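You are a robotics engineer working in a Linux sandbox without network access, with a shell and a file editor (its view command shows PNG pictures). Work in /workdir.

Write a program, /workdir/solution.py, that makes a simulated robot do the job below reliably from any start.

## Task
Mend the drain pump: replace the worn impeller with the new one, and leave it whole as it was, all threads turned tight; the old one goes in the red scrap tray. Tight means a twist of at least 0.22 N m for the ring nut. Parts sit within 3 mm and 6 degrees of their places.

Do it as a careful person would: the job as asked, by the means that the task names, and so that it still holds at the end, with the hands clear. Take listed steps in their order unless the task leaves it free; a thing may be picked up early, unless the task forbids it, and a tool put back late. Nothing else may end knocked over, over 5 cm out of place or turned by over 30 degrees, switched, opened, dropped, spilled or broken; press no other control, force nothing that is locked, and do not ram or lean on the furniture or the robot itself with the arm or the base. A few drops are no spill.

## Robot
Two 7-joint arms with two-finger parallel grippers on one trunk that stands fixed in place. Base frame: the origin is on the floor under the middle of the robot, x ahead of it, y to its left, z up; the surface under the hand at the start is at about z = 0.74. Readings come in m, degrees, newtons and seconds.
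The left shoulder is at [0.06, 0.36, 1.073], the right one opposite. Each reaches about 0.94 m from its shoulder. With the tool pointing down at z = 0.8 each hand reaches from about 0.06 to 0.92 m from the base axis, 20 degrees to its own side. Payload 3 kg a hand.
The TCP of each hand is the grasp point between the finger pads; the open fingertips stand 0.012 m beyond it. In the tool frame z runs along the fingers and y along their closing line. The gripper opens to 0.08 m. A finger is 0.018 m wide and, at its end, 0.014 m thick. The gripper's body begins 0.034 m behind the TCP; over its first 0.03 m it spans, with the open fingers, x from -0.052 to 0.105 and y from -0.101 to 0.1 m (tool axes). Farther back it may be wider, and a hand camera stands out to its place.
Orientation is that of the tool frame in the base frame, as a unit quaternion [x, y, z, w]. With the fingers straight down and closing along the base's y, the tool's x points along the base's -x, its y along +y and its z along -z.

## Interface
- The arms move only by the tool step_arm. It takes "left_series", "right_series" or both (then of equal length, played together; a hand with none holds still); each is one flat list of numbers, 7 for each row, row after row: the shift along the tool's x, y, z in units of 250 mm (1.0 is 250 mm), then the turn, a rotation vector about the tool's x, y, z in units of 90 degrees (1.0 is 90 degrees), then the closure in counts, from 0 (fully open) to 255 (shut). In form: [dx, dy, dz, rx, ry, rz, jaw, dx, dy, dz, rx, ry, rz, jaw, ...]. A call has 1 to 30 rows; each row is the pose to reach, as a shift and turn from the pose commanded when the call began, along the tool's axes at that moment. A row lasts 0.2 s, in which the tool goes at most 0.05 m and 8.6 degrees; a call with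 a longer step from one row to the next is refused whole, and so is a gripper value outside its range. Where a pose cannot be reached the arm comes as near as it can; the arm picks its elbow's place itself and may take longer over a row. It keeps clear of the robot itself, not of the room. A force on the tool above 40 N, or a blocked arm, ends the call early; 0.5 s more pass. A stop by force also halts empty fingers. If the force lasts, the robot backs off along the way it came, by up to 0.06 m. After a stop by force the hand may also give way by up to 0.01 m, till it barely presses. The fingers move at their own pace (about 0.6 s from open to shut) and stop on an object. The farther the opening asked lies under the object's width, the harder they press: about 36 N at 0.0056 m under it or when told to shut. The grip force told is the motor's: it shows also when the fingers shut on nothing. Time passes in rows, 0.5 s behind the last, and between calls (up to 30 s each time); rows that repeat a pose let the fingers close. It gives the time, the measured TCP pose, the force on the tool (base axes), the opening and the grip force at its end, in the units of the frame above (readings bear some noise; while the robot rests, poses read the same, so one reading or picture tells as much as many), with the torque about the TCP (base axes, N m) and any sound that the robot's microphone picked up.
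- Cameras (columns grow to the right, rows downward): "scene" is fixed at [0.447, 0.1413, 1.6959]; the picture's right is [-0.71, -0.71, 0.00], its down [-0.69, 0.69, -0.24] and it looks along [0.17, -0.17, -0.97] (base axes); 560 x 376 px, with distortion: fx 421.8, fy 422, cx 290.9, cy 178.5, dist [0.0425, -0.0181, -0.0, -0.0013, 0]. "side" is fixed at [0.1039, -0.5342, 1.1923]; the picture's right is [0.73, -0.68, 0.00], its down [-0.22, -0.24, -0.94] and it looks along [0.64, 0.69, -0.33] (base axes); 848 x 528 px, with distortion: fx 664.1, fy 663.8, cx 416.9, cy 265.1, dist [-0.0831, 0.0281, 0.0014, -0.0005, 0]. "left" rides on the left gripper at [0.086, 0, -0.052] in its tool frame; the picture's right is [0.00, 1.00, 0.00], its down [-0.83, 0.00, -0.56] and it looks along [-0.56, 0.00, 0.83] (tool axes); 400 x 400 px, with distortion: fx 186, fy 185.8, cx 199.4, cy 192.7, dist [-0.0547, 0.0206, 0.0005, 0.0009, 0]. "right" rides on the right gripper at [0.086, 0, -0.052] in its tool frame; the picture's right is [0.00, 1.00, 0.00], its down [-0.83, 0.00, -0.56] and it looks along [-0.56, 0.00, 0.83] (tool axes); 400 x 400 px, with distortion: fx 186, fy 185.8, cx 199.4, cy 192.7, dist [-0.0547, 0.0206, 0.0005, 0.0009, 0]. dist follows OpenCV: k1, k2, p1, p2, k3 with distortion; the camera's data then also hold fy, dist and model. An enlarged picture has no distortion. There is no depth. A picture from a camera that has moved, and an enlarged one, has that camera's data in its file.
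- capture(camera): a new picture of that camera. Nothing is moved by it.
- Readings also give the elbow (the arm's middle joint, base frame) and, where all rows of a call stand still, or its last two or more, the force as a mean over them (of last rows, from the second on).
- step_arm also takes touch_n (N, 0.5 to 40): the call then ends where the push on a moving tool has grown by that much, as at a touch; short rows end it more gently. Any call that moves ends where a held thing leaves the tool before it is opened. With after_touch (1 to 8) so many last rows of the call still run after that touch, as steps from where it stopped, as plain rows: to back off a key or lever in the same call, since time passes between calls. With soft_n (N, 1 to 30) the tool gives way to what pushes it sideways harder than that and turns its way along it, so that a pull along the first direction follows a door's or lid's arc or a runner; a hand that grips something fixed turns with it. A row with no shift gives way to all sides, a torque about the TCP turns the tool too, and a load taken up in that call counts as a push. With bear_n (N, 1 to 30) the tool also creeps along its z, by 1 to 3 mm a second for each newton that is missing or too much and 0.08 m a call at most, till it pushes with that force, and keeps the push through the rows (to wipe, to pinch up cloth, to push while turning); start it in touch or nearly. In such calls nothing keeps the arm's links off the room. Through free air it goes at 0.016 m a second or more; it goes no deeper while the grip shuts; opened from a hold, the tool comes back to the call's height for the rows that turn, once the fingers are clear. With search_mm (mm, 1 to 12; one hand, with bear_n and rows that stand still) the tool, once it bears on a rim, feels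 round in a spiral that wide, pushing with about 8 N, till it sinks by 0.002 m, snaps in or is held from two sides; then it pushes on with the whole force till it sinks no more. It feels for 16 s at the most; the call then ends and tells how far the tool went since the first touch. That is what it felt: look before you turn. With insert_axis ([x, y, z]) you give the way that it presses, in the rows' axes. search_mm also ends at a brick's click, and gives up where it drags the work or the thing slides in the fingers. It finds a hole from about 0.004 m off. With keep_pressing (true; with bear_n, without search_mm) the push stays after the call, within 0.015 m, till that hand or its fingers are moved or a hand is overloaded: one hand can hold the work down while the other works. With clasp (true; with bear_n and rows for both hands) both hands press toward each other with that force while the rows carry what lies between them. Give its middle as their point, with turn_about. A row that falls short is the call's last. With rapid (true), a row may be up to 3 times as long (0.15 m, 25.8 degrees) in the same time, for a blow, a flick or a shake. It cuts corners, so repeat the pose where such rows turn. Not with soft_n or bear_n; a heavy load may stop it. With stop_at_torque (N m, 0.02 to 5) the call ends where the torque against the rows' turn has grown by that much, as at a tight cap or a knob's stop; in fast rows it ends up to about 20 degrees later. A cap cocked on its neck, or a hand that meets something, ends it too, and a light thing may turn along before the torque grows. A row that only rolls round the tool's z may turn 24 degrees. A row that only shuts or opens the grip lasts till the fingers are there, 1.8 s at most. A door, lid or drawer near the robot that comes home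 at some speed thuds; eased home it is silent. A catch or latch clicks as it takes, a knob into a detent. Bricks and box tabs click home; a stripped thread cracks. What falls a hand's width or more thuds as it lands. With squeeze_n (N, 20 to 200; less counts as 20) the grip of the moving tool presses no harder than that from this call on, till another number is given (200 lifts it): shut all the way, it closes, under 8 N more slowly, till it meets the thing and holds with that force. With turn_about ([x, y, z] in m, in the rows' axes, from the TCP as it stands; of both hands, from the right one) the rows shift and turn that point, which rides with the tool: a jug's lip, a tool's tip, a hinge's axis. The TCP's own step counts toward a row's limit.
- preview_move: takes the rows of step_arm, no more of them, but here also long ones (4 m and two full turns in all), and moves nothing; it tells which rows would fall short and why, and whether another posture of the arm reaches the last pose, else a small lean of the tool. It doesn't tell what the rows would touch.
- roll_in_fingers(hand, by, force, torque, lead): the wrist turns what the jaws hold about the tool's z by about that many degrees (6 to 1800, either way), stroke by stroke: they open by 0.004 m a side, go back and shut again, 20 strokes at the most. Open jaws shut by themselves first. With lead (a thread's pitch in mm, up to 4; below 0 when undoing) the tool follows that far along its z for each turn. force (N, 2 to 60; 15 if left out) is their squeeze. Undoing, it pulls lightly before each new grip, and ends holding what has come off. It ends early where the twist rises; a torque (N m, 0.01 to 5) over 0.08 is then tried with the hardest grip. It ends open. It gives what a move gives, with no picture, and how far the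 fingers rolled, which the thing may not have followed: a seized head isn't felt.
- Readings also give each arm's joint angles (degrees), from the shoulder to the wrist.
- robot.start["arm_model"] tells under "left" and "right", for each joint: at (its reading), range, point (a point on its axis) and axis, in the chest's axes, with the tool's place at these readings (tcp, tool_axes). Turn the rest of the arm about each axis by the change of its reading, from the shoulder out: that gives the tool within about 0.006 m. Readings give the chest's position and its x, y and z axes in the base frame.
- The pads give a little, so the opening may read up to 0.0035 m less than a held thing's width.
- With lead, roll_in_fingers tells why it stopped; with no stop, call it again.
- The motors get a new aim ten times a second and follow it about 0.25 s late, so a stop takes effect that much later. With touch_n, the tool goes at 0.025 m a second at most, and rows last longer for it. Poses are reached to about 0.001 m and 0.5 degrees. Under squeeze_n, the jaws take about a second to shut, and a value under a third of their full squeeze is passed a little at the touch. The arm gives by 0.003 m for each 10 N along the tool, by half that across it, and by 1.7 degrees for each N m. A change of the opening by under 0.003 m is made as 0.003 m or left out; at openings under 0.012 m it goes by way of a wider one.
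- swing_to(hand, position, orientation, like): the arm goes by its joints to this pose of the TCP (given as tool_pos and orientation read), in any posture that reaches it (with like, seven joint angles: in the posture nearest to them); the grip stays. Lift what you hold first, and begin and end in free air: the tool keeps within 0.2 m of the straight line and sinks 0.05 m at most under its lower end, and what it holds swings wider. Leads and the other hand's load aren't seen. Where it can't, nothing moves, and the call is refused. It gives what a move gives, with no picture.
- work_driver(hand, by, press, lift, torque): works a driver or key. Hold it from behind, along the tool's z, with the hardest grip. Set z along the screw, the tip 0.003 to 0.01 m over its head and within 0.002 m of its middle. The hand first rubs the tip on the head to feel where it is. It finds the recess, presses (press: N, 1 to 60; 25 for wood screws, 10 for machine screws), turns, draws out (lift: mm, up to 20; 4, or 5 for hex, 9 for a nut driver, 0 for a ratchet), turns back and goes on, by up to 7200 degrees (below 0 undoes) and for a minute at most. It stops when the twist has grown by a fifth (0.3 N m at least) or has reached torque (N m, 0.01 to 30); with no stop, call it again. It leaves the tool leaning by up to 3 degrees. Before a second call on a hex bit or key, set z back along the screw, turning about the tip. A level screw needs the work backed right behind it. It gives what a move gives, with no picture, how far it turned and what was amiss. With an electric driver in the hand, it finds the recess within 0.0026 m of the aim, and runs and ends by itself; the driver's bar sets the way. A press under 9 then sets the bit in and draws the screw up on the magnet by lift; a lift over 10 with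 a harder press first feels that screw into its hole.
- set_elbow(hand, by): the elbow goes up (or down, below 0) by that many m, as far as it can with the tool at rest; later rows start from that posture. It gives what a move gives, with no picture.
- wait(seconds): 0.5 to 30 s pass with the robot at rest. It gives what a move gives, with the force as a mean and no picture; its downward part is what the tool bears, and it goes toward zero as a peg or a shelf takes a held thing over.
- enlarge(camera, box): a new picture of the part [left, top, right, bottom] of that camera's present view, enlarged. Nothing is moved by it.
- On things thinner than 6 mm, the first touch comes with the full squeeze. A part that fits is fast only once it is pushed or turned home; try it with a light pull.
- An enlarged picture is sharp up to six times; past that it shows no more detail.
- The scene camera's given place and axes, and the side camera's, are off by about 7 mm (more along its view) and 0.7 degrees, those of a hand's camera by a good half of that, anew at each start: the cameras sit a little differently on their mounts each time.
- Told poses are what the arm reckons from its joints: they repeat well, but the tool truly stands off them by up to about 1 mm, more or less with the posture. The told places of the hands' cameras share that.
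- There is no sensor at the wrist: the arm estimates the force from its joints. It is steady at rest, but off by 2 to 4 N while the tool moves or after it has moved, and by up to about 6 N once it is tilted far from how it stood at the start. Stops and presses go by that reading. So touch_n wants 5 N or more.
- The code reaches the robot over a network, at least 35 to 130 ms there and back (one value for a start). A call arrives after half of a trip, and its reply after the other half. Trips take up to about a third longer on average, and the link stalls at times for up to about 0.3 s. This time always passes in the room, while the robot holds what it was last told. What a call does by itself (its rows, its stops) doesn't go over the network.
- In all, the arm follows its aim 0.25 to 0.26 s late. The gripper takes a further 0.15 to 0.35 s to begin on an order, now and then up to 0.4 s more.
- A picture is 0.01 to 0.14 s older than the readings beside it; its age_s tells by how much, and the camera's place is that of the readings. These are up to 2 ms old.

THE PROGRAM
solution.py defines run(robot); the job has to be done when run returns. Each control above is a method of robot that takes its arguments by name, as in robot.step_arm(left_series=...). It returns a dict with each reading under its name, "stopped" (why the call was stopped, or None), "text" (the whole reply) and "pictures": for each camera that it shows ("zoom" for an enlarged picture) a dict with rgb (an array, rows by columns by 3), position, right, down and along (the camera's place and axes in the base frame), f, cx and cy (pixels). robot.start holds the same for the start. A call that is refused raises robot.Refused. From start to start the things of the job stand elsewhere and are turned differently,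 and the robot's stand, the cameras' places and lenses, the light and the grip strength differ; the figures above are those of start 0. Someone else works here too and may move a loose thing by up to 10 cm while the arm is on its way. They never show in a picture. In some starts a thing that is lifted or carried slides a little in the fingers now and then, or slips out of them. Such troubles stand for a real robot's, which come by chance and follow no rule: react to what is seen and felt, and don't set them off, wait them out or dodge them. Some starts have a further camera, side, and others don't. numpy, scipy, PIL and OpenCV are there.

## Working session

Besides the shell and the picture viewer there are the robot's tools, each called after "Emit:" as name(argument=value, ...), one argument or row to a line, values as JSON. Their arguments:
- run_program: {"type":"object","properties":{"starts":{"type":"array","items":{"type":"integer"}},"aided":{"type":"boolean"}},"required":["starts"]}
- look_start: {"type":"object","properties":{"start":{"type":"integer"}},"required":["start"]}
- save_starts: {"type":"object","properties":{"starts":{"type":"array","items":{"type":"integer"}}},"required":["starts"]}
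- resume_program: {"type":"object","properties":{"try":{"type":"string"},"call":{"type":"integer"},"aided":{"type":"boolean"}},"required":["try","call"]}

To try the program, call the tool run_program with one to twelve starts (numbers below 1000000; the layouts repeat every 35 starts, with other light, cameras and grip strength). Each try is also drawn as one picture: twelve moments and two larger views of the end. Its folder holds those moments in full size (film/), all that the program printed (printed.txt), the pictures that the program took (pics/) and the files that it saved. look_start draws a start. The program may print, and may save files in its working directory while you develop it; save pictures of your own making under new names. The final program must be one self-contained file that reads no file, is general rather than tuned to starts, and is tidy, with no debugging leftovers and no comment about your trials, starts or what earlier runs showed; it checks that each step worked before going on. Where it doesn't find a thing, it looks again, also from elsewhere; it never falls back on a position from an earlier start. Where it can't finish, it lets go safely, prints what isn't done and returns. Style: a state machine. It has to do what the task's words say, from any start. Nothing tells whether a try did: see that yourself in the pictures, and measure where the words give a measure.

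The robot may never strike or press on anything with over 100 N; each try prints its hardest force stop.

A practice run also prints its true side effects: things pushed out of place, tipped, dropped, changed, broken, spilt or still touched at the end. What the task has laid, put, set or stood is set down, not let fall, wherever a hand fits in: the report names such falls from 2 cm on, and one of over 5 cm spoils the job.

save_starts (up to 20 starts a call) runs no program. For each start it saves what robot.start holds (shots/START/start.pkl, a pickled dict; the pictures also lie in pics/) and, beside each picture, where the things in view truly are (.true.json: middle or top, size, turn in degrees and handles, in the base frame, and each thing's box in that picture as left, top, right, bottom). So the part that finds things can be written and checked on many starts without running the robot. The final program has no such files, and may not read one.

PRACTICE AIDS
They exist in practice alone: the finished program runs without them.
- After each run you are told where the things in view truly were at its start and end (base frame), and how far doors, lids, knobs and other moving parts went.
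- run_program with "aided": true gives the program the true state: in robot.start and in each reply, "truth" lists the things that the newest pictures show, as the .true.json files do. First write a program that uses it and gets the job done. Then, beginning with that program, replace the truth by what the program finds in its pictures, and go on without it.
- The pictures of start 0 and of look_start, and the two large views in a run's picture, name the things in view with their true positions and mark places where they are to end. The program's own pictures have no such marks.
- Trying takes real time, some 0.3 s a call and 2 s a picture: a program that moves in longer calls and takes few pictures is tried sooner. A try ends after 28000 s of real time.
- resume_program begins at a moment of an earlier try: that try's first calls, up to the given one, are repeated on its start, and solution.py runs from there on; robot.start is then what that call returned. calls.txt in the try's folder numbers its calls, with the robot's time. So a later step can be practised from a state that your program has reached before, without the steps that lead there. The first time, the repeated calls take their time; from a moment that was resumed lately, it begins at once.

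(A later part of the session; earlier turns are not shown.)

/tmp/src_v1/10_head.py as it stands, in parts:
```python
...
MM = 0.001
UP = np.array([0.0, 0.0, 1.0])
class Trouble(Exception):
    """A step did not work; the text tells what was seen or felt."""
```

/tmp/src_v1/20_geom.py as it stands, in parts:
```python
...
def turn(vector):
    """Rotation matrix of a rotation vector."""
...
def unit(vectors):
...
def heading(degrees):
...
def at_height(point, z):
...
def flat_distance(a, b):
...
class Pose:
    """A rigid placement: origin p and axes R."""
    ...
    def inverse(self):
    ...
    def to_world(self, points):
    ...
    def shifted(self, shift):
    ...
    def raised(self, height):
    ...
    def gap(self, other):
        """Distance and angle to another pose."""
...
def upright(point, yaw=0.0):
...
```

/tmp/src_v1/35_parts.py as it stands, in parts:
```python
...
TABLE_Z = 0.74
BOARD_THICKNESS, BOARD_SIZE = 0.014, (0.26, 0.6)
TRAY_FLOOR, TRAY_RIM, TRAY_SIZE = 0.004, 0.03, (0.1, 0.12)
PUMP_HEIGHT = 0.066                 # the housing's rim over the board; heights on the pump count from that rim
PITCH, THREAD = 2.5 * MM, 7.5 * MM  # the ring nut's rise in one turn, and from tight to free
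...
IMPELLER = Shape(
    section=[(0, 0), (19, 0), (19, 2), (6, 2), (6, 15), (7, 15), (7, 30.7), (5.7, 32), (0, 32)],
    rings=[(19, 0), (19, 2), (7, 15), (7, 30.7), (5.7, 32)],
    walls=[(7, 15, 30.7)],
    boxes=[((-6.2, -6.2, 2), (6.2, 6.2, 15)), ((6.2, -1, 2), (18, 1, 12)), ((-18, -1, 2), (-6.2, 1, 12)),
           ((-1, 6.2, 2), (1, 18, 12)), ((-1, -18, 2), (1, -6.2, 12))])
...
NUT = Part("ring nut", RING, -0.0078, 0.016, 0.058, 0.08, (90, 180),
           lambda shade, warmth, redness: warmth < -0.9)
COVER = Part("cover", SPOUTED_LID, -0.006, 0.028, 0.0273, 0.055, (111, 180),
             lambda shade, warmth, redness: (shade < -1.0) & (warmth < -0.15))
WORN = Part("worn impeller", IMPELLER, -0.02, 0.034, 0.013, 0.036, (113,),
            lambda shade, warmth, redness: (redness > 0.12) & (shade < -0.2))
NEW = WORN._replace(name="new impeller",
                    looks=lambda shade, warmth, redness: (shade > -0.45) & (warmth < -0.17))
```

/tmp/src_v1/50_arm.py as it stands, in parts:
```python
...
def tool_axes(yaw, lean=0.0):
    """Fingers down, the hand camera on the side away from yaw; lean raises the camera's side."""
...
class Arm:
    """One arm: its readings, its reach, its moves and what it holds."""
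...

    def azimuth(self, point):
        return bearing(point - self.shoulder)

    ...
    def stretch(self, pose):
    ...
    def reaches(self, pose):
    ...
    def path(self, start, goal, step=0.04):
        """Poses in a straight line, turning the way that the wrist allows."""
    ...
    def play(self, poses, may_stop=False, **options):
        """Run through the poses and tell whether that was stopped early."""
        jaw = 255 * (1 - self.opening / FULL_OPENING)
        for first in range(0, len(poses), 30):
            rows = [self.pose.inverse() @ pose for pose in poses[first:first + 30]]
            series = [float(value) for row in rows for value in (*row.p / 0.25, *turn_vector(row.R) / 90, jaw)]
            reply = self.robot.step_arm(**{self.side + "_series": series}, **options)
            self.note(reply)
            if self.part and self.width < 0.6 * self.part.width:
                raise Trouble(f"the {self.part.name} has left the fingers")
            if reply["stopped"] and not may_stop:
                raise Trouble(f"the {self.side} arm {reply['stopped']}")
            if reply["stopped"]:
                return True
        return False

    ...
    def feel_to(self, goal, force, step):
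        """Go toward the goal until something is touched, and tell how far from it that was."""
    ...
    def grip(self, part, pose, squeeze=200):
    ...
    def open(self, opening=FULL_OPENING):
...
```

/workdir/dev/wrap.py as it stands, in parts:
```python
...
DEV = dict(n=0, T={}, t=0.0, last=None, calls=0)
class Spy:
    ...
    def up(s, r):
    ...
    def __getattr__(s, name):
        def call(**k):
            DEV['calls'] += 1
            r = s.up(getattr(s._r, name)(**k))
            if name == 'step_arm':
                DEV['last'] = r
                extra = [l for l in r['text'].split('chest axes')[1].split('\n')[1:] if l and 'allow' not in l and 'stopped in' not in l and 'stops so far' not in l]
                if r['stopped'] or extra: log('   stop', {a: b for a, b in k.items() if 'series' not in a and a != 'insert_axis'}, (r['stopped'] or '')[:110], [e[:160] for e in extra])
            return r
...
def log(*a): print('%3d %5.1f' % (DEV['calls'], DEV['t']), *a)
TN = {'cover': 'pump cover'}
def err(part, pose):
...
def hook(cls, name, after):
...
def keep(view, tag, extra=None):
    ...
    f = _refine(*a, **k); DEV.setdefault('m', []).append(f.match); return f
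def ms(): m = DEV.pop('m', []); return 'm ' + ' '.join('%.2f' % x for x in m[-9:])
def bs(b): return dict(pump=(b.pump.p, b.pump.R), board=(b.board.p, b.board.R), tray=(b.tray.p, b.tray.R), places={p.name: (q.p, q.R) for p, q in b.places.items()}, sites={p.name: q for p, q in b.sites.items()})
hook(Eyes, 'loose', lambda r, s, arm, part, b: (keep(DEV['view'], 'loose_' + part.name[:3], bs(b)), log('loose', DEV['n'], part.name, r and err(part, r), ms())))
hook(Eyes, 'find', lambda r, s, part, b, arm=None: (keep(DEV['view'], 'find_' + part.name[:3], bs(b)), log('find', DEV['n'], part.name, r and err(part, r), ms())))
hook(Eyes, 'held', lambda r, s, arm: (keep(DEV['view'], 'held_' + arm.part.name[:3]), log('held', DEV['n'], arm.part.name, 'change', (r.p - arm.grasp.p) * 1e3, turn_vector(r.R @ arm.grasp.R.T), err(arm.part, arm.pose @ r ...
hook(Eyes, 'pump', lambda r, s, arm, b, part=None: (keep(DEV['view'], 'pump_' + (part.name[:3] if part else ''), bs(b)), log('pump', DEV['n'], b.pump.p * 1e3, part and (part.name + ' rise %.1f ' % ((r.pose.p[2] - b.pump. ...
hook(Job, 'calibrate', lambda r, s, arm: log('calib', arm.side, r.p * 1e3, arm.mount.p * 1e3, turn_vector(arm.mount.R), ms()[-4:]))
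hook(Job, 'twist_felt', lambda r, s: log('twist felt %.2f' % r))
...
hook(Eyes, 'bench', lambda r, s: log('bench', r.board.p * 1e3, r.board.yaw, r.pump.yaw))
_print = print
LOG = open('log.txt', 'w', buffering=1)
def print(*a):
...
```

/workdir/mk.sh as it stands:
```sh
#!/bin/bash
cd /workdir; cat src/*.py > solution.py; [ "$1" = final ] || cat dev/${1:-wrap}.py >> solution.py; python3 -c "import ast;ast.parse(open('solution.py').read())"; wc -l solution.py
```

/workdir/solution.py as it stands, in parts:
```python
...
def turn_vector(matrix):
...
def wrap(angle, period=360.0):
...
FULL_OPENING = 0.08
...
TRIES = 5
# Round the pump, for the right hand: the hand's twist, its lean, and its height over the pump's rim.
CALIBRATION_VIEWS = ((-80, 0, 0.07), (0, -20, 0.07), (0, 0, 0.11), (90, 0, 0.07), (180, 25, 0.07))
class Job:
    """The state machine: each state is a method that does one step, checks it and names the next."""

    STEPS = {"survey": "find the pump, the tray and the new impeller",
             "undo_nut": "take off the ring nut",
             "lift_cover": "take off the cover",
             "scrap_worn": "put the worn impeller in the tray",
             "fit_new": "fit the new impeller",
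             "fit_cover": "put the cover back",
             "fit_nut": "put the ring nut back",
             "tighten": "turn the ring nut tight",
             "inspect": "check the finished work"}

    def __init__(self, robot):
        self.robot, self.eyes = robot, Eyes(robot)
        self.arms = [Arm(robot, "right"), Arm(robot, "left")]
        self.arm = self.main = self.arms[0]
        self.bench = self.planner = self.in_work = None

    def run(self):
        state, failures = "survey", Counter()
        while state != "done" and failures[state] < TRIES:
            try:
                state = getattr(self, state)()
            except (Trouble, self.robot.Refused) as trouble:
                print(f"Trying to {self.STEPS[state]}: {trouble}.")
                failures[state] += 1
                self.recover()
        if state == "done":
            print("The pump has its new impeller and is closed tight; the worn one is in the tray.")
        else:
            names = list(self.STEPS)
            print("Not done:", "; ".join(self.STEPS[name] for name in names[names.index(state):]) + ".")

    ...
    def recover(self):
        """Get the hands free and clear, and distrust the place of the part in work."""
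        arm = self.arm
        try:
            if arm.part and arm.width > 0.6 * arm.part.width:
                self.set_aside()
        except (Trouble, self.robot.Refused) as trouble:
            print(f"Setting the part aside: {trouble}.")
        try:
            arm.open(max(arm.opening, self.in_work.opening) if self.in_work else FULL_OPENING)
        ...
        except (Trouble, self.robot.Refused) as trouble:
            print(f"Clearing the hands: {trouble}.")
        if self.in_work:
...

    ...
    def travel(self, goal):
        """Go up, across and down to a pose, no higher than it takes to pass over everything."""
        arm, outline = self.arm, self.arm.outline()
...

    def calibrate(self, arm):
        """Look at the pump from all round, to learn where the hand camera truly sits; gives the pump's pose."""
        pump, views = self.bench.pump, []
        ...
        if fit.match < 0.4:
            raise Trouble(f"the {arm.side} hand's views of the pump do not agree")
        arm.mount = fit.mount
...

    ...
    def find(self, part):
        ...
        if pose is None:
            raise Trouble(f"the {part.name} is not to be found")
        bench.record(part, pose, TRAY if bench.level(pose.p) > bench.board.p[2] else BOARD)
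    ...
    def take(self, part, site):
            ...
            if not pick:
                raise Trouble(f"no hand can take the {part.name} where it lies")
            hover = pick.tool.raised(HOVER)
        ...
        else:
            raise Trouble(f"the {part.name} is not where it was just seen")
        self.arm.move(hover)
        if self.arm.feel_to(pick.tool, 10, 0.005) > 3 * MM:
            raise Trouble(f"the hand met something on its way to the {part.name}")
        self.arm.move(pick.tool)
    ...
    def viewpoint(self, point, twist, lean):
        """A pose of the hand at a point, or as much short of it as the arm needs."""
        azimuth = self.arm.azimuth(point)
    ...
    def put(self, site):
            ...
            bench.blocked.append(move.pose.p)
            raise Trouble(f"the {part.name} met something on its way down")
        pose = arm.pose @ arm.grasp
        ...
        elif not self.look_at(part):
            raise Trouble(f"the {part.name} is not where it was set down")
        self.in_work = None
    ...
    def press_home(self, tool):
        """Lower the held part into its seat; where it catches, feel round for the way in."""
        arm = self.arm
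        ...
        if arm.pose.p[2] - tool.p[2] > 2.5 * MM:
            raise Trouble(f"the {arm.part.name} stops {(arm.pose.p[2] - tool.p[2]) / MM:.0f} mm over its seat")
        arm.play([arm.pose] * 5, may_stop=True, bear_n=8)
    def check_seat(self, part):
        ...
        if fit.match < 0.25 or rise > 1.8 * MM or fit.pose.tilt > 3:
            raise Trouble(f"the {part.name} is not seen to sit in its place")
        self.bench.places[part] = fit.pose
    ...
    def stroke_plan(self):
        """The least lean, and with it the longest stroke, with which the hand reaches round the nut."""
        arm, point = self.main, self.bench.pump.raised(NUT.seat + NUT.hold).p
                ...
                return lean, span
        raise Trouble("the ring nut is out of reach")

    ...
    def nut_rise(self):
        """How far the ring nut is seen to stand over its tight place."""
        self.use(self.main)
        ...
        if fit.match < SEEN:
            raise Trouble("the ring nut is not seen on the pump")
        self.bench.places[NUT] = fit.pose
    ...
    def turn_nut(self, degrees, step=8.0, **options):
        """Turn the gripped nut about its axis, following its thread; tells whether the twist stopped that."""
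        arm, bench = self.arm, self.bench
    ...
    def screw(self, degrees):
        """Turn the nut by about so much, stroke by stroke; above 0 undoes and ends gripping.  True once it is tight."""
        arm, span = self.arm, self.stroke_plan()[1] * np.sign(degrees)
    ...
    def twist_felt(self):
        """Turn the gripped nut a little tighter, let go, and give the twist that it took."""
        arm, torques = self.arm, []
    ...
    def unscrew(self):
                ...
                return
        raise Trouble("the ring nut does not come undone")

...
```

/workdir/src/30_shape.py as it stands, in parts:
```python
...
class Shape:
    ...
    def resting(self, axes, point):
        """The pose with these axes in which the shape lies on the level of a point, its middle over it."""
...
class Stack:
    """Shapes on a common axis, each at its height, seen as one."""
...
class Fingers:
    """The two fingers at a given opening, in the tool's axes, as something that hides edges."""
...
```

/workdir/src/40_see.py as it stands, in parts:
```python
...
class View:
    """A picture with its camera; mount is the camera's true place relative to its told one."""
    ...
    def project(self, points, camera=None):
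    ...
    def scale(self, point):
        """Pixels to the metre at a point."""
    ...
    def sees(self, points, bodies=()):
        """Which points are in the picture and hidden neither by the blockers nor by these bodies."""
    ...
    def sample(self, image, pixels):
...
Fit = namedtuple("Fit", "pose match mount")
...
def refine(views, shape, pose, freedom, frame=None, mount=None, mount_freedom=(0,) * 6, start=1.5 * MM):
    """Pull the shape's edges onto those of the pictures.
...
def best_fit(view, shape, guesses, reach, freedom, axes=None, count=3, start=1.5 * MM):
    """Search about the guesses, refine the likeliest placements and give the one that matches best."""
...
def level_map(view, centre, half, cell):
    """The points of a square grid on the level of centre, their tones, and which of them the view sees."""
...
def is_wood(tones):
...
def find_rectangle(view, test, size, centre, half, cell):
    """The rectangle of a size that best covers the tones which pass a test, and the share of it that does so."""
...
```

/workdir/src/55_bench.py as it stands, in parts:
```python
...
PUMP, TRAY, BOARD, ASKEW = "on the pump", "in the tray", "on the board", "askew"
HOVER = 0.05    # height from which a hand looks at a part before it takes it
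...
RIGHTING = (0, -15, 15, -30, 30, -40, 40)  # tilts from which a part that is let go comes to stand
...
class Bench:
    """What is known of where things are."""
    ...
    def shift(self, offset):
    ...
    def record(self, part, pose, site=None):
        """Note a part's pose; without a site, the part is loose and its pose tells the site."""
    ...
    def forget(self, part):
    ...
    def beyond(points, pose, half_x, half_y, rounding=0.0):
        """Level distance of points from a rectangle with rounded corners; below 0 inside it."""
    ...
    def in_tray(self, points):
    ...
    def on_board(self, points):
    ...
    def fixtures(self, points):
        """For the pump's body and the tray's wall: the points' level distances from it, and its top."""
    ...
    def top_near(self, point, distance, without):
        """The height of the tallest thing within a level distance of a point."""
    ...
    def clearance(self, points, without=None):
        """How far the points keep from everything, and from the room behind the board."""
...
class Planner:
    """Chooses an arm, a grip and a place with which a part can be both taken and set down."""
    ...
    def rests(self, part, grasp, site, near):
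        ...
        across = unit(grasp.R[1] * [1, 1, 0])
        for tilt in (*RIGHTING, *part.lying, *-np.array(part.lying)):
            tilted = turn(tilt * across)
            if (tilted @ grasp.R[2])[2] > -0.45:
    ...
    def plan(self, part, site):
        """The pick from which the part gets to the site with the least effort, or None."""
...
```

```bash
cd /workdir && cat > src/60_eyes.py <<'E'


# ---------------------------------------------------------------- looking

SEEN, CLEAR = 0.38, 0.48  # the matches at which a part counts as seen, and as seen beyond doubt
ON_LEVEL = (3 * MM, 3 * MM, 0.5 * MM, 0, 0, 6)
LYING = (3 * MM, 3 * MM, 0.7 * MM, 3, 3, 6)
ANYHOW = (4 * MM, 4 * MM, 4 * MM, 8, 8, 8)


def attitudes(part, tilts, step):
    """The part's axes at these tilts, leaning every way in steps of so many degrees."""
    found = []
    for tilt in tilts:
        ways = max(1, int(360 * np.sin(np.radians(tilt)) / step))
        spins = range(0, 90, 10 if ways == 1 else 30) if part.shape is IMPELLER else [0]
        found += [turn([0, 0, yaw]) @ turn([0, tilt, 0]) @ turn([0, 0, spin])
                  for yaw in np.arange(ways) * 360 / ways for spin in spins]
    return found


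class Eyes:
    """Takes pictures and finds things in them."""

    def __init__(self, robot):
        self.robot = robot
        self.scene_mount = None
        self.first = None  # the overhead view before the work began
        self.wood = {}     # the board's tones in each camera

    def whole(self, arm=None):
        """The whole picture of an arm's camera, or of the overhead one."""
        camera = arm.side if arm else "scene"
        return self.view(self.robot.capture(camera=camera)["pictures"][camera], arm)

    def zoom(self, point, half, arm=None):
        """An enlarged picture of the room round a point."""
        camera = arm.side if arm else "scene"
        wide = self.view(self.robot.start["pictures"][camera], arm)
        if arm:
            wide.camera = arm.pose @ arm.camera_place @ (arm.mount or Pose((0, 0, 0)))
        size = np.array(wide.rgb.shape[1::-1])
        span = size * min(2 * half * wide.scale(point) / size[1], 1)
        corner = np.clip(wide.project(point) - span / 2, 0, size - span)
        box = [int(value) for value in (*corner, *(corner + span))]
        return self.view(self.robot.enlarge(camera=camera, box=box)["pictures"]["zoom"], arm)

    def view(self, picture, arm):
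        view = View(picture, arm.mount if arm else self.scene_mount)
        if arm:
            view.blockers = [(Fingers(arm.width), arm.pose)]
            view.blockers += [(arm.part.shape, arm.pose @ arm.grasp)] if arm.part else []
        return view

    def learn_wood(self, views, arm=None):
        self.wood[arm] = np.median(np.concatenate([view.tones[is_wood(view.tones)] for view in views]), 0)

    def looks_like(self, part, tones, arm):
        return part.looks(*np.moveaxis(tones - self.wood[arm], -1, 0))

    # The bench

    def bench(self):
        """The board, the closed pump and the tray as the overhead camera shows them."""
        self.scene_mount = None
        self.first = self.whole()
        centre = np.array([0.65, 0, TABLE_Z + BOARD_THICKNESS])
        board, share = find_rectangle(self.first, is_wood, BOARD_SIZE, centre, 0.55, 0.005)
        if share < 0.25:
            raise Trouble("the board is not to be seen")
        bench = Bench(board, board.raised(PUMP_HEIGHT), self.tray(self.first, board.raised(TRAY_RIM).p, 0.45))
        view = self.zoom(bench.pump.p, 0.08)
        self.learn_wood([view])
        fit = best_fit(view, bench.stack(), [bench.pump], 0.05, ON_LEVEL[:2] + (0,) * 4)
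        if fit.match < 0.2:
            raise Trouble("the pump is not to be seen on the board")
        outlet, coil = (level_map(view, fit.pose.to_world((0, y, -0.02)), 0.005, MM)[1] for y in (0.042, -0.042))
        flipped = outlet[..., 1].mean() < coil[..., 1].mean()
        return Bench(board, fit.pose @ upright((0, 0, 0), 180 * flipped), bench.tray)

    def align_overhead(self, offset):
        """Make the overhead camera agree with the hand camera, which sees things at this offset."""
        self.scene_mount = Pose(self.first.told.R.T @ offset)
        self.first.camera = self.first.told @ self.scene_mount

    @staticmethod
    def tray(view, centre, reach):
        pose, share = find_rectangle(view, is_red, TRAY_SIZE, centre - 0.005 * UP, reach, 0.003)
        if share < 0.45:
            raise Trouble("the tray is not to be seen")
        return pose.raised(0.005)

    # Loose parts

    def seeds(self, view, part, bench, arm=None):
        """Points at which a whole view has a patch of the part's colour, or has changed; the likeliest first."""
        cell = 0.0025
        points, tones, seen = level_map(view, bench.board.raised(0.012).p, 0.45, cell)
        like = self.looks_like(part, tones, arm)
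        fixed = np.min([beside for beside, _ in bench.fixtures(points)], 0) < 0.003
        votes = like * np.where(bench.on_board(points) & ~fixed & ~bench.in_tray(points), 1.0, 0.2)
        if not arm:
            change = tones - self.first.sample(self.first.tones, self.first.project(points))
            votes += (np.abs(change - np.median(change[seen], 0)).max(-1) > 0.15) & (like | ~is_wood(tones))
        for other, pose in bench.places.items():
            if other != part:
                seen &= bench.beyond(points, Pose(pose.to_world(other.shape.middle)), 0, 0) > other.shape.size + 0.005
        inner, outer = (ndimage.gaussian_filter(votes * seen, k * part.shape.radius / cell) for k in (0.6, 1.5))
        blob = inner - outer
        peaks = (blob == ndimage.maximum_filter(blob, 21)) & (blob > 0.05)
        return list(points[peaks][np.argsort(-blob[peaks])])

    def locate(self, part, bench, point, arm=None, hint=None):
        """The pose of a loose part near a point, or None.  Only a hand camera makes out one that lies askew."""
        shape, ground = part.shape, at_height(point, bench.level(point))
        top = bench.top_near(point, shape.size + 0.02, part)
        view = self.zoom(point, shape.size + (0.025 if arm else 0.04), arm)
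        view.blockers = view.blockers + [(bench.stack(without=part), bench.pump)]

        def fits():
            if hint:
                yield best_fit(view, shape, [hint], 0.01, ANYHOW)
            for tilts, freedom in (([0], ON_LEVEL), (part.lying, LYING)):
                guesses = [shape.resting(axes, ground) for axes in attitudes(part, tilts, 12)]
                yield best_fit(view, shape, guesses, 0.025, freedom)
            if arm:
                ray = unit(point - view.camera.p)
                middles = [point + ray * (z - point[2]) / ray[2] for z in np.arange(ground[2] + 0.012, top + 0.04, 0.012)]
                guesses = [Pose(middle - axes @ shape.middle, axes) for middle in middles
                           for axes in attitudes(part, range(0, 181, 15), 18)]
                yield best_fit(view, shape, guesses, 0.025, ANYHOW, count=12, start=3 * MM)

        best = Fit(None, SEEN, None)
        for fit in fits():
            if fit.match > best.match and self.colour_share(view, part, fit.pose, arm) > 0.2:
                best = fit
            if best.match > CLEAR:
                break
        return best.pose

    def colour_share(self, view, part, pose, arm):
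        points = pose.to_world(part.shape.core)
        pixels = view.project(points[view.sees(points)])
        return self.looks_like(part, view.sample(view.tones, pixels[None]), arm).mean() if len(pixels) else 0.0

    # Parts in the fingers and on the pump

    def held(self, arm):
        """The held part's pose in the tool's axes, wherever it has slid."""
        shape, guess = arm.part.shape, arm.pose @ arm.grasp
        view = self.zoom(guess.to_world(shape.middle), shape.size + 0.012, arm)
        view.blockers = view.blockers[:1]
        fit = refine([view], shape, guess, (0.5 * MM, 0.5 * MM, 0.3 * MM, 1, 0.25, 5), arm.pose)
        slid = [guess.turned(pitch * arm.pose.R[:, 1], arm.pose.p).raised(-slide)
                for pitch in range(-24, 25, 6) for slide in np.arange(-0.003, 0.013, 0.003)]
        other = best_fit(view, shape, slid, 0.006, (2 * MM, 0.5 * MM, 2 * MM, 1, 3, 5), arm.pose.R)
        fit = other if other.match > fit.match + 0.05 else fit
        if fit.match < 0.2:
            raise Trouble(f"the {arm.part.name} is not to be made out in the fingers")
        return arm.pose.inverse() @ fit.pose

    def pump_view(self, arm, bench):
        return self.zoom(bench.pump.to_world(Stack.middle), Stack.size + 0.006, arm)

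    def pump(self, arm, bench, part=None):
        """Update the pump's place from the hand camera; with a part, give that part's fit on the pump."""
        view = self.pump_view(arm, bench)
        stack, blockers = bench.stack(without=part), view.blockers
        view.blockers = blockers + ([(part.shape, bench.places[part])] if part else [])
        fit = refine([view], stack, bench.pump, (1.5 * MM, 1.5 * MM, 0, 0, 0, 0))
        if fit.match < 0.25:
            raise Trouble("the pump is not where it was")
        bench.pump = fit.pose
        if not part:
            return None
        view.blockers = blockers + [(stack, bench.pump)]
        guesses = [Pose(bench.pump.raised(part.seat + rise).p, bench.places[part].R) for rise in np.arange(0, 0.015, 0.002)]
        freedom = (0.15 * MM, 0.15 * MM, 2 * MM, 0.7, 0.7, 4)
        fits = [refine([view], part.shape, guess, freedom, start=1 * MM) for guess in guesses]
        return max(fits, key=lambda fit: fit.match)

    def pump_lifted(self, arm, bench, height):
        """Whether the pump has come up so high with the held nut."""
        view, stack = self.pump_view(arm, bench), bench.stack(without=NUT)
        low, high = (refine([view], stack, bench.pump.raised(z), (0.7 * MM, 0.7 * MM, 0, 0, 0, 0)) for z in (0, height))
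        return high.match > low.match
E
cat > src/70_job.py <<'E'


# ---------------------------------------------------------------- the job

TIGHT = 0.3       # N m felt on the ring nut that count as tight, well over the 0.22 asked
NUT_SQUEEZE = 30  # N; the pads then slip on the nut before its thread can come to harm
SEATED = 2.8 * MM  # a part seen higher than this over its place is not in it
TRIES = 6
# Round the pump, for the right hand: the hand's twist, its lean, and its height over the pump's rim.
CALIBRATION_VIEWS = ((-80, 0, 0.07), (0, -20, 0.07), (0, 0, 0.11), (90, 0, 0.07), (180, 25, 0.07))


class Job:
    """The state machine: each state is a method that does one step, checks it and names the next."""

    STEPS = {"survey": "find the pump, the tray and the new impeller",
             "undo_nut": "take off the ring nut",
             "lift_cover": "take off the cover",
             "scrap_worn": "put the worn impeller in the tray",
             "fit_new": "fit the new impeller",
             "fit_cover": "put the cover back",
             "fit_nut": "put the ring nut back",
             "tighten": "turn the ring nut tight",
             "inspect": "check the finished work"}

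    def __init__(self, robot):
        self.robot, self.eyes = robot, Eyes(robot)
        self.arms = [Arm(robot, "right"), Arm(robot, "left")]
        self.arm = self.main = self.arms[0]
        self.bench = self.planner = self.in_work = None

    def run(self):
        state, tries = "survey", Counter()
        while state != "done" and tries[state] < TRIES:
            tries[state] += 1
            try:
                state = getattr(self, state)()
            except (Trouble, self.robot.Refused) as trouble:
                print(f"Trying to {self.STEPS[state]}: {trouble}.")
                self.recover()
        if state == "done":
            print("The pump has its new impeller and is closed tight; the worn one is in the tray.")
        else:
            names = list(self.STEPS)
            print("Not done:", "; ".join(self.STEPS[name] for name in names[names.index(state):]) + ".")

    # States

    def survey(self):
        self.park()
        self.bench = self.eyes.bench()
        self.main = min(self.arms, key=lambda arm: round(flat_distance(arm.shoulder, self.bench.pump.p) / 0.04))
        self.planner = Planner(self.bench, self.arms, self.main)
        self.use(self.main)
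        offset = self.calibrate().p - self.bench.pump.p
        self.bench.shift(offset)
        self.eyes.align_overhead(offset)
        self.find(NEW)
        return "undo_nut"

    def undo_nut(self):
        if self.site(NUT) == PUMP:
            self.unscrew()
            self.lift()
            self.put(BOARD)
        self.bring(NUT, BOARD)
        return "lift_cover"

    def lift_cover(self):
        self.bring(COVER, BOARD)
        return "scrap_worn"

    def scrap_worn(self):
        fallen = WORN not in self.bench.sites
        if self.site(WORN) != TRAY or fallen and self.planner.plan(WORN, BOARD):
            self.carry(WORN, TRAY)
        return "fit_new"

    def fit_new(self):
        self.carry(NEW, PUMP)
        return "fit_cover"

    def fit_cover(self):
        self.carry(COVER, PUMP)
        return "fit_nut"

    def fit_nut(self):
        self.carry(NUT, PUMP)
        return "tighten"

    def tighten(self):
        for _ in range(4):
            self.nut_rise()
            if self.screw(-680):
                if self.nut_rise() < SEATED:
                    return "inspect"
                break
        print("The ring nut does not come down tight; opening the pump again.")
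        return "undo_nut"

    def inspect(self):
        self.bench.forget(WORN)
        self.bring(WORN, TRAY)
        self.park()
        return "done"

    def recover(self):
        """Get the hands free and clear, and distrust the place of the part in work."""
        for step in (self.set_aside, self.let_go, self.park):
            try:
                step()
            except (Trouble, self.robot.Refused) as trouble:
                print(f"Clearing the hands: {trouble}.")
        if self.in_work:
            self.bench.forget(self.in_work)
            self.in_work = None

    def carrying(self):
        return self.arm.holds() and self.arm.part not in self.bench.places

    def set_aside(self):
        if self.carrying():
            self.lift()
            self.put(BOARD)

    def let_go(self):
        arm = self.arm
        if self.carrying():
            arm.feel_to(Pose(at_height(arm.pose.p, TABLE_Z), arm.pose.R), 8, 0.004)
        arm.open(max(arm.opening, arm.part.opening if arm.part else 0.036))
        arm.rise(HOVER)

    # Moving about

    def park(self):
        for arm in self.arms:
            if arm.pose.gap(arm.home)[0] > 0.02:
                arm.move(Pose(at_height(arm.pose.p, max(arm.pose.p[2], 0.96)), arm.pose.R), arm.home)

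    def use(self, arm):
        if arm is not self.arm:
            self.park()
            self.arm = arm

    def travel(self, goal):
        """Go up, across and down to a pose, no higher than it takes to pass over everything."""
        arm, outline = self.arm, self.arm.outline()
        for level in np.arange(min(arm.pose.p[2], goal.p[2]), 1.05, 0.008):
            start, end = (pose.raised(max(level - pose.p[2], 0)) for pose in (arm.pose, goal))
            if all(self.bench.clearance(pose.to_world(outline), arm.part) > 0.016 for pose in arm.path(start, end, 0.015)):
                break
        arm.move(*[pose for pose in (start, end) if min(pose.gap(arm.pose)[0], pose.gap(goal)[0]) > MM], goal)

    def viewpoint(self, point, twist, lean):
        """A pose of the hand at a point, or as much short of it as the arm needs."""
        azimuth = self.arm.azimuth(point)
        tool = Pose(point, tool_axes(azimuth + twist * np.sign(self.arm.mid_twist), lean))
        while self.arm.stretch(tool) > 0.7:
            tool = tool.shifted(-0.005 * heading(azimuth))
        return tool

    def calibrate(self):
        """Look at the pump from all round, to learn where the hand camera truly sits; gives the pump's pose."""
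        arm, pump, views = self.arm, self.bench.pump, []
        arm.mount = None
        for twist, lean, height in CALIBRATION_VIEWS:
            self.travel(self.viewpoint(pump.raised(height).p, twist, lean))
            views.append(self.eyes.zoom(pump.to_world(Stack.middle), Stack.size + 0.02, arm))
        fit = calibrate(views, self.bench.stack(), pump)
        if fit.match < 0.4:
            raise Trouble(f"the {arm.side} hand's views of the pump do not agree")
        arm.mount = fit.mount
        self.eyes.learn_wood(views, arm)
        return fit.pose

    # Finding

    def site(self, part):
        if part not in self.bench.sites:
            self.find(part)
        return self.bench.sites[part]

    def find(self, part):
        for pose in self.looks_for(part):
            if pose:
                self.bench.record(part, pose)
                return
        raise Trouble(f"the {part.name} is not to be found")

    def looks_for(self, part):
        """One look after another, each giving the part's pose or None: from overhead, from close by, from above."""
        bench, eyes = self.bench, self.eyes
        self.park()
        view = eyes.whole()
        bench.tray = eyes.tray(view, bench.board.raised(TRAY_RIM).p, 0.45)
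        seeds = eyes.seeds(view, part, bench)[:5]
        yield from (eyes.locate(part, bench, point) for point in seeds)
        yield from self.close_looks(part, [*seeds[:2], bench.pump.p])
        for side in (-1, 1):
            self.travel(self.viewpoint(bench.board.to_world((-0.06, 0.12 * side, 0.25)), 0, 15))
            yield from self.close_looks(part, eyes.seeds(eyes.whole(self.arm), part, bench, self.arm)[:2])

    def close_looks(self, part, points):
        self.use(self.main)
        self.arm.open()
        for point, twist in itertools.product(points, (0, 90)):
            top = self.bench.top_near(point, 0.05, part)
            point = at_height(point, max(point[2], (top + self.bench.level(point)) / 2))
            self.travel(self.viewpoint(at_height(point, top + 0.08), twist, 0))
            yield self.eyes.locate(part, self.bench, point, self.arm)

    def look_at(self, part):
        """Update a part's place from the hand camera, and tell whether it is still there."""
        bench, known = self.bench, self.bench.places[part]
        if bench.sites[part] == PUMP:
            fit = self.eyes.pump(self.arm, bench, part)
            bench.places[part] = fit.pose if fit.match > SEEN else Pose(bench.pump.raised(part.seat).p, fit.pose.R)
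            return True
        hint = known if bench.sites[part] == ASKEW else None
        pose = self.eyes.locate(part, bench, known.to_world(part.shape.middle), self.arm, hint)
        bench.forget(part)
        if pose:
            bench.record(part, pose)
        return pose is not None

    def look_at_tray(self):
        self.travel(self.viewpoint(self.bench.tray.raised(0.1).p, 0, -18))
        self.bench.tray = self.eyes.tray(self.eyes.whole(self.arm), self.bench.tray.p, 0.18)

    # Taking and setting down

    def bring(self, part, site):
        if self.site(part) != site:
            self.carry(part, site)

    def carry(self, part, site):
        """Take a part and set it down at a site, by way of the board where one grip cannot do it."""
        for _ in range(5):
            self.take(part, site)
            self.lift()
            self.put(site)
            if self.bench.sites[part] == site:
                return
        raise Trouble(f"no grip brings the {part.name} {site}")

    def take(self, part, site):
        """Grip a part, as it is seen from just above it, in a way that suits the site."""
        self.in_work, looked = part, False
        for _ in range(8):
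            self.site(part)
            pick = self.planner.plan(part, site) or self.planner.plan(part, BOARD)
            if not pick:
                raise Trouble(f"no hand can take the {part.name} where it lies")
            hover = pick.tool.raised(HOVER)
            if looked and pick.arm is self.arm and flat_distance(self.arm.pose.p, hover.p) < 0.012:
                break
            self.use(pick.arm)
            if not self.arm.mount:
                self.calibrate()
            self.arm.open(part.opening)
            self.travel(hover)
            looked = self.look_at(part)
        else:
            raise Trouble(f"the {part.name} is not where it was just seen")
        self.travel(hover)
        self.descend(pick.tool, part)
        self.arm.grip(part, pick.pose)

    def descend(self, tool, part):
        if self.arm.feel_to(tool, 10, 0.005) > 3 * MM:
            raise Trouble(f"the hand met something on its way to the {part.name}")
        self.arm.move(tool)

    def lift(self):
        """Raise the held part straight up, until it is clear of what it sat in or on."""
        arm, part = self.arm, self.arm.part
        self.bench.forget(part)
        pose = arm.pose @ arm.grasp
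        top = self.bench.top_near(pose.to_world(part.shape.middle), part.shape.radius, part)
        arm.rise(max(top + 0.01 - pose.to_world(part.shape.hull)[:, 2].min(), 0.02))

    def put(self, site):
        """Bring the held part over its site, or else over the board; look, set it down and check how it sits."""
        arm, bench, part = self.arm, self.bench, self.arm.part
        near = (arm.pose @ arm.grasp).p
        if site == TRAY and self.planner.put(arm, part, arm.grasp, TRAY, near):
            self.look_at_tray()
        for look in range(5):
            move = self.planner.put(arm, part, arm.grasp, site, near)
            if not move:
                site, move = BOARD, self.planner.put(arm, part, arm.grasp, BOARD, near)
            if not move:
                raise Trouble(f"as it is held, the {part.name} cannot be set down")
            hover = move.tool.raised({BOARD: 0.025, TRAY: 0.045, PUMP: 0.055}[site])
            if look and flat_distance(arm.pose.p, hover.p) < 0.004 and arm.pose.gap(hover)[1] < 5:
                break
            self.travel(hover)
            near = move.pose.p
            arm.grasp = self.eyes.held(arm)
            if site == PUMP:
                self.eyes.pump(arm, bench)
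        else:
            raise Trouble(f"the {part.name} does not keep still in the fingers")
        arm.move(move.tool.raised(0.025 if site == BOARD else 0.045))
        if site == PUMP:
            self.press_home(move.tool)
        elif arm.feel_to(move.tool.raised(-1.5 * MM), 6, 2 * MM) > 6 * MM:
            bench.blocked.append(move.pose.p)
            raise Trouble(f"the {part.name} met something on its way down")
        bench.record(part, arm.pose @ arm.grasp, site)
        arm.open(part.opening)
        arm.move(arm.pose.raised(HOVER))
        if site == PUMP:
            self.check_seat(part)
        elif not self.look_at(part):
            raise Trouble(f"the {part.name} is not where it was set down")
        self.in_work = None

    def press_home(self, tool):
        """Lower the held part into its seat; where it catches, feel round for the way in."""
        arm = self.arm
        down = [float(value) for value in -tool.R[2]]
        if arm.feel_to(tool.raised(-1 * MM), 6, 1.5 * MM) > 3.5 * MM:
            arm.play([arm.pose] * 3, may_stop=True, bear_n=10, search_mm=3, insert_axis=down)
        if arm.pose.p[2] - tool.p[2] > 2.5 * MM and arm.part.shape is IMPELLER:
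            rocking = [arm.pose.turned([0, 0, 12 * np.sin(phase)], arm.pose.p) for phase in np.linspace(0, 2 * np.pi, 25)]
            arm.play(rocking, may_stop=True, bear_n=8)
        if arm.pose.p[2] - tool.p[2] > 2.5 * MM:
            raise Trouble(f"the {arm.part.name} stops {(arm.pose.p[2] - tool.p[2]) / MM:.0f} mm over its seat")
        arm.play([arm.pose] * 5, may_stop=True, bear_n=8)

    def check_seat(self, part):
        fit = self.eyes.pump(self.arm, self.bench, part)
        rise = fit.pose.p[2] - self.bench.pump.p[2] - part.seat - THREAD * (part == NUT)
        if fit.match < 0.25 or rise > SEATED or fit.pose.tilt > 3:
            raise Trouble(f"the {part.name} is not seen to sit in its place")
        self.bench.places[part] = fit.pose

    # The ring nut's thread

    def stroke_plan(self):
        """The least lean, and with it the longest stroke, with which the hand reaches round the nut."""
        arm, point = self.main, self.bench.pump.raised(NUT.seat + NUT.hold + NUT.depth).p
        for lean, span in ((0, 170), (-2, 90), (-3, 90), (-4, 90), (-6, 90)):
            if arm.reaches(Pose(point, tool_axes(arm.azimuth(point) + span / 2, lean))):
                return lean, span
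        raise Trouble("the ring nut is out of reach")

    def nut_grip(self, twist):
        point = at_height(self.bench.pump.p, self.bench.places[NUT].p[2] + NUT.hold + NUT.depth)
        return Pose(point, tool_axes(self.main.azimuth(point) + twist, self.stroke_plan()[0]))

    def nut_rise(self):
        """How far the ring nut is seen to stand over its tight place."""
        self.use(self.main)
        self.arm.open()
        self.travel(self.nut_grip(0).raised(HOVER))
        fit = self.eyes.pump(self.arm, self.bench, NUT)
        if fit.match < SEEN:
            raise Trouble("the ring nut is not seen on the pump")
        self.bench.places[NUT] = fit.pose
        return fit.pose.p[2] - self.bench.pump.p[2] - NUT.seat

    def turn_nut(self, degrees, step=8.0, **options):
        """Turn the gripped nut about its axis, following its thread; tells whether the twist stopped that."""
        arm, bench = self.arm, self.bench
        start = arm.pose
        angles = np.linspace(0, degrees, int(abs(degrees) / step) + 2)[1:]
        poses = [start.turned([0, 0, angle], start.p).raised(PITCH * angle / 360) for angle in angles]
        stopped = arm.play(poses, may_stop=bool(options), **options)
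        turned = arm.twist(arm.pose) - arm.twist(start)
        rise = np.clip(bench.places[NUT].p[2] - bench.pump.p[2] - NUT.seat + PITCH * turned / 360, 0, THREAD)
        bench.places[NUT] = bench.pump.raised(NUT.seat + rise)
        return stopped

    def screw(self, degrees):
        """Turn the nut by about so much, stroke by stroke; above 0 undoes and ends gripping.  True once it is tight."""
        arm, span = self.arm, self.stroke_plan()[1] * np.sign(degrees)
        for _ in range(int(np.ceil(degrees / span))):
            arm.open()
            tool = self.nut_grip(-span / 2)
            if arm.pose.p[2] > tool.p[2] + 0.01:
                arm.move(tool.raised(HOVER))
                self.descend(tool, NUT)
            else:
                arm.move(tool)
            arm.grip(NUT, self.bench.places[NUT], 200 if degrees > 0 else NUT_SQUEEZE)
            if degrees > 0:
                self.turn_nut(span)
            elif self.turn_nut(span, stop_at_torque=TIGHT) and self.twist_felt() > TIGHT:
                return True
        return False

    def twist_felt(self):
        """Turn the gripped nut a little tighter, let go, and give the twist that it took."""
        arm, torques = self.arm, []
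        for _ in range(4):
            self.turn_nut(-4, step=1.5)
            torques.append(arm.torque[2])
        arm.open()
        return np.median(torques[1:]) - arm.torque[2]

    def unscrew(self):
        """Undo the ring nut until it lifts off without the pump, and end holding it."""
        for _ in range(6):
            needed = 360 * (THREAD - self.nut_rise()) / PITCH + 220
            self.screw(np.clip(needed, 220, 680))
            if needed < 680:
                self.arm.rise(6 * MM)
                if not self.eyes.pump_lifted(self.arm, self.bench, 6 * MM):
                    self.in_work = NUT
                    return
                self.arm.rise(-6 * MM)
        raise Trouble("the ring nut does not come undone")


def run(robot):
    Job(robot).run()
E
python3 - <<'E'
def sub(f,a,b):
    s=open(f).read(); assert s.count(a)==1,(f,a,s.count(a)); open(f,'w').write(s.replace(a,b))
f='/workdir/src/50_arm.py'
sub(f,'''            if self.part and self.width < 0.6 * self.part.width:
''','''            if self.part and not self.holds():
''')
sub(f,'''    def azimuth(self, point):''','''    def holds(self):
        return bool(self.part) and self.width > 0.6 * self.part.width

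    def azimuth(self, point):''')
f='/workdir/src/70_job.py'
sub(f,'''        for step in (self.set_aside, self.let_go, self.park):''','''        for step in (self.set_aside, self.let_go, self.park):''')
f='/workdir/src/55_bench.py'
sub(f,'''        for tilt in (*RIGHTING, *part.lying, *-np.array(part.lying)):
''','''        for tilt in (*RIGHTING, *(side * (lying + 6) for lying in part.lying for side in (-1, 1))):
''')
E
```

```text
(no output)
```

```bash
cd /workdir && python3 - <<'E'
def sub(f,a,b):
    s=open(f).read(); assert s.count(a)==1,(f,a,s.count(a)); open(f,'w').write(s.replace(a,b))
f='/workdir/src/70_job.py'
sub(f,'''        arm.open(max(arm.opening, arm.part.opening if arm.part else 0.036))''','''        arm.open(np.clip(arm.width + 0.024, arm.opening, FULL_OPENING))''')
sub(f,'''        hint = known if bench.sites[part] == ASKEW else None
        pose = self.eyes.locate(part, bench, known.to_world(part.shape.middle), self.arm, hint)''','''        hints = [known] if bench.sites[part] == ASKEW else []
        pose = self.eyes.locate(part, bench, known.to_world(part.shape.middle), self.arm, hints)''')
sub(f,'''        self.arm.open()
        for point, twist in itertools.product(points, (0, 90)):
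            top = self.bench.top_near(point, 0.05, part)
            point = at_height(point, max(point[2], (top + self.bench.level(point)) / 2))
            self.travel(self.viewpoint(at_height(point, top + 0.08), twist, 0))
            yield self.eyes.locate(part, self.bench, point, self.arm)''','''        self.arm.open()
        bench = self.bench
        for point, twist in itertools.product(points, (0, 90)):
            self.travel(self.viewpoint(at_height(point, bench.top_near(point, 0.05, part) + 0.08), twist, 0))
            seats = [bench.pump.raised(part.seat + rise) for rise in (0, 0.004, 0.008, 0.012)]
            yield self.eyes.locate(part, bench, point, self.arm, seats if point is bench.pump.p else [])''')
sub(f,'''        yield from self.close_looks(part, [*seeds[:2], bench.pump.p])
''','''        beside = [point for point in seeds if flat_distance(point, bench.pump.p) > 0.03]
        yield from self.close_looks(part, [*beside[:1], bench.pump.p, *beside[1:3]])
''')
f='/workdir/src/60_eyes.py'
sub(f,'arm=None, hint=None)','arm=None, hints=())')
sub(f,'''            if hint:
                yield best_fit(view, shape, [hint], 0.01, ANYHOW)''','''            if hints:
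                yield best_fit(view, shape, hints, 0.01, ANYHOW)''')
f='/workdir/dev/wrap.py'
s=open(f).read()
a=s.index("hook(Eyes, 'loose'"); b=s.index("hook(Eyes, 'held'")
s=s[:a]+'''hook(Eyes, 'locate', lambda r, s, part, b, point, arm=None, hints=(): (keep(DEV['view'], ('loose_' if arm else 'find_') + part.name[:3], dict(bs(b), point=point, wood=s.wood[arm])), log('loose' if arm else 'find', DEV['n'], part.name, 'at', point * 1e3, r and err(part, r), mb())))
_bf = best_fit
def best_fit(*a, **k):
    f = _bf(*a, **k); DEV.setdefault('b', []).append(f.match); return f
def mb(): DEV.pop('m', 0); return 'm ' + ' '.join('%.2f' % x for x in DEV.pop('b', []))
hook(Eyes, 'seeds', lambda r, s, view, part, b, arm=None: (keep(view, 'seeds_' + part.name[:3], bs(b)), DEV.pop('b', 0), log('seeds', DEV['n'], [(p[:2] * 1e3).round().tolist() for p in r[:5]], 'true', {k: v for k, v in DEV['T'].get(TN.get(part.name, part.name), {}).items() if k in ('centre', 'tilt')})))
hook(Eyes, 'pump_lifted', lambda r, *a: log('lifted', r, ms()))
hook(Job, 'press_home', lambda r, s, tool: log('home at %.1f' % ((s.arm.pose.p[2] - tool.p[2]) * 1e3)))
'''+s[b:]
s=s.replace("def ms(): m = DEV.pop('m', []);","def ms(): DEV.pop('b', 0); m = DEV.pop('m', []);").replace("m[-9:])","m[-9:][:4])")
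s=s.replace("lambda r, s, arm: log('calib', arm.side, r.p * 1e3, arm.mount.p * 1e3, turn_vector(arm.mount.R), ms()[-4:]))","lambda r, s: log('calib', s.arm.side, r.p * 1e3, s.arm.mount.p * 1e3, turn_vector(s.arm.mount.R), '%.2f' % DEV.pop('m')[-1]))")
s=s.replace('''            r = s.up(getattr(s._r, name)(**k))
''','''            if name == 'step_arm' and DEV.get('drop') is not None:
                key = [a for a in k if 'series' in a][0]; rows = np.array(k[key]).reshape(-1, 7)
                if rows[0, 6] < 250: DEV['drop'] = None
                elif DEV['drop'] >= len(rows): DEV['drop'] -= len(rows)
                else:
                    n = DEV['drop']; DEV['drop'] = None; rows = rows[:n + 3]; rows[n:, 6] = max(0, 255 * (1 - (DEV['last'][key[:-7] + '_grip_width'] + 0.012) / 0.08))
                    r = s._r.step_arm(**{key: rows.ravel().tolist()}); s._r.wait(seconds=1)
                    r = s.up(s._r.step_arm(**{key: [0, 0, 0, 0, 0, 0, 255]})); r['stopped'] = 'dropped'
                    log('DROP at', np.array(r[key[:-7] + '_tool_pos']) * 1e3); return r
            r = s.up(getattr(s._r, name)(**k))
''')
s=s.replace("_print = print\n","""DROP_P = 0.0
RND = np.random.RandomState()
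_lift = Job.lift
def lift_(self):
    key = (self.arm.part.name, DEV.get('state'))
    if key not in DEV.setdefault('dropped', set()) and RND.rand() < DROP_P: DEV['drop'] = RND.randint(1, 17)
    DEV['dropped'].add(key); _lift(self)
Job.lift = lift_
for _s in Job.STEPS: hook(Job, _s, lambda r, s: DEV.__setitem__('state', r))
_print = print
""")
open(f,'w').write(s)
open('/workdir/mk.sh','w').write('''#!/bin/bash
cd /workdir; cat src/*.py > solution.py; [ "$1" = final ] || cat dev/wrap.py >> solution.py
[ "$1" = drop ] && sed -i "s/^DROP_P = 0.0/DROP_P = ${2:-0.6}/" solution.py
[ -f dev/$1.py ] && cat dev/$1.py >> solution.py
python3 -c "import ast;ast.parse(open('solution.py').read())"; wc -l solution.py
''')
E
./mk.sh; python3 -m pyflakes solution.py 2>/dev/null | head
```

```text
1495 solution.py
```

Emit:
run_program(
  starts=[27,1],
  aided=true,
)

```text
start 27: the program ran to its end; ended at 508 s after 278 calls; force stops 0; side effects: none; picture: runs/015_start27/film.png
truly, at the start (base frame, m): new impeller middle [0.772, -0.02, 0.77], turned 158.0 degrees; pump cover middle [0.705, 0.05, 0.834], turned -90.0 degrees; ring nut middle [0.705, 0.05, 0.819], turned -90.0 degrees; worn impeller middle [0.705, 0.05, 0.816], turned -90.0 degrees; pump scrap top [0.725, 0.265, 0.758], turned -90.0 degrees; red scrap tray middle [0.725, 0.265, 0.769], turned -90.0 degrees; drain pump body middle [0.705, 0.057, 0.787], turned -90.0 degrees
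truly, at the end (base frame, m): new impeller middle [0.705, 0.05, 0.816], turned 179.0 degrees; pump cover middle [0.705, 0.049, 0.834], turned -126.0 degrees; ring nut middle [0.705, 0.05, 0.819], turned 171.0 degrees; worn impeller middle [0.728, 0.266, 0.774], turned -105.0 degrees; pump scrap top [0.725, 0.265, 0.758], turned -90.0 degrees
truly, parts that move: first clear tape length turns from 0 (shut) to 140 (open) degrees: -0 at the start, -0 to -0 on the way, -0 at the end
0 troubles; The pump has its new impeller and is closed tight; the worn

start 1: the program ran to its end; ended at 576 s after 316 calls; force stops 0; side effects: none; picture: runs/015_start1/film.png
truly, at the start (base frame, m): new impeller middle [0.831, 0.034, 0.77], turned 9.0 degrees; pump cover middle [0.755, 0.0, 0.834], turned -90.0 degrees; ring nut middle [0.755, 0.0, 0.819], turned -90.0 degrees; worn impeller middle [0.755, 0.0, 0.816], turned -90.0 degrees; pump scrap top [0.775, 0.215, 0.758], turned -90.0 degrees; red scrap tray middle [0.775, 0.215, 0.769], turned -90.0 degrees; drain pump body middle [0.755, 0.007, 0.787], turned -90.0 degrees
truly, at the end (base frame, m): new impeller middle [0.755, 0.0, 0.816], turned -1.0 degrees; pump cover middle [0.755, 0.0, 0.834], turned -102.0 degrees; ring nut middle [0.755, 0.0, 0.819], turned 180.0 degrees; worn impeller middle [0.777, 0.214, 0.774], turned -44.0 degrees; pump scrap top [0.775, 0.215, 0.758], turned -90.0 degrees
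truly, parts that move: first clear tape length turns from 0 (shut) to 140 (open) degrees: 0 at the start, 0 to 0 on the way, 0 at the end; clear tape end turns from 0 (shut) to 140 (open) degrees: 0 at the start, 0 to 0 on the way, 0 at the end
1 troubles; The pump has its new impeller and is closed tight; the worn
```

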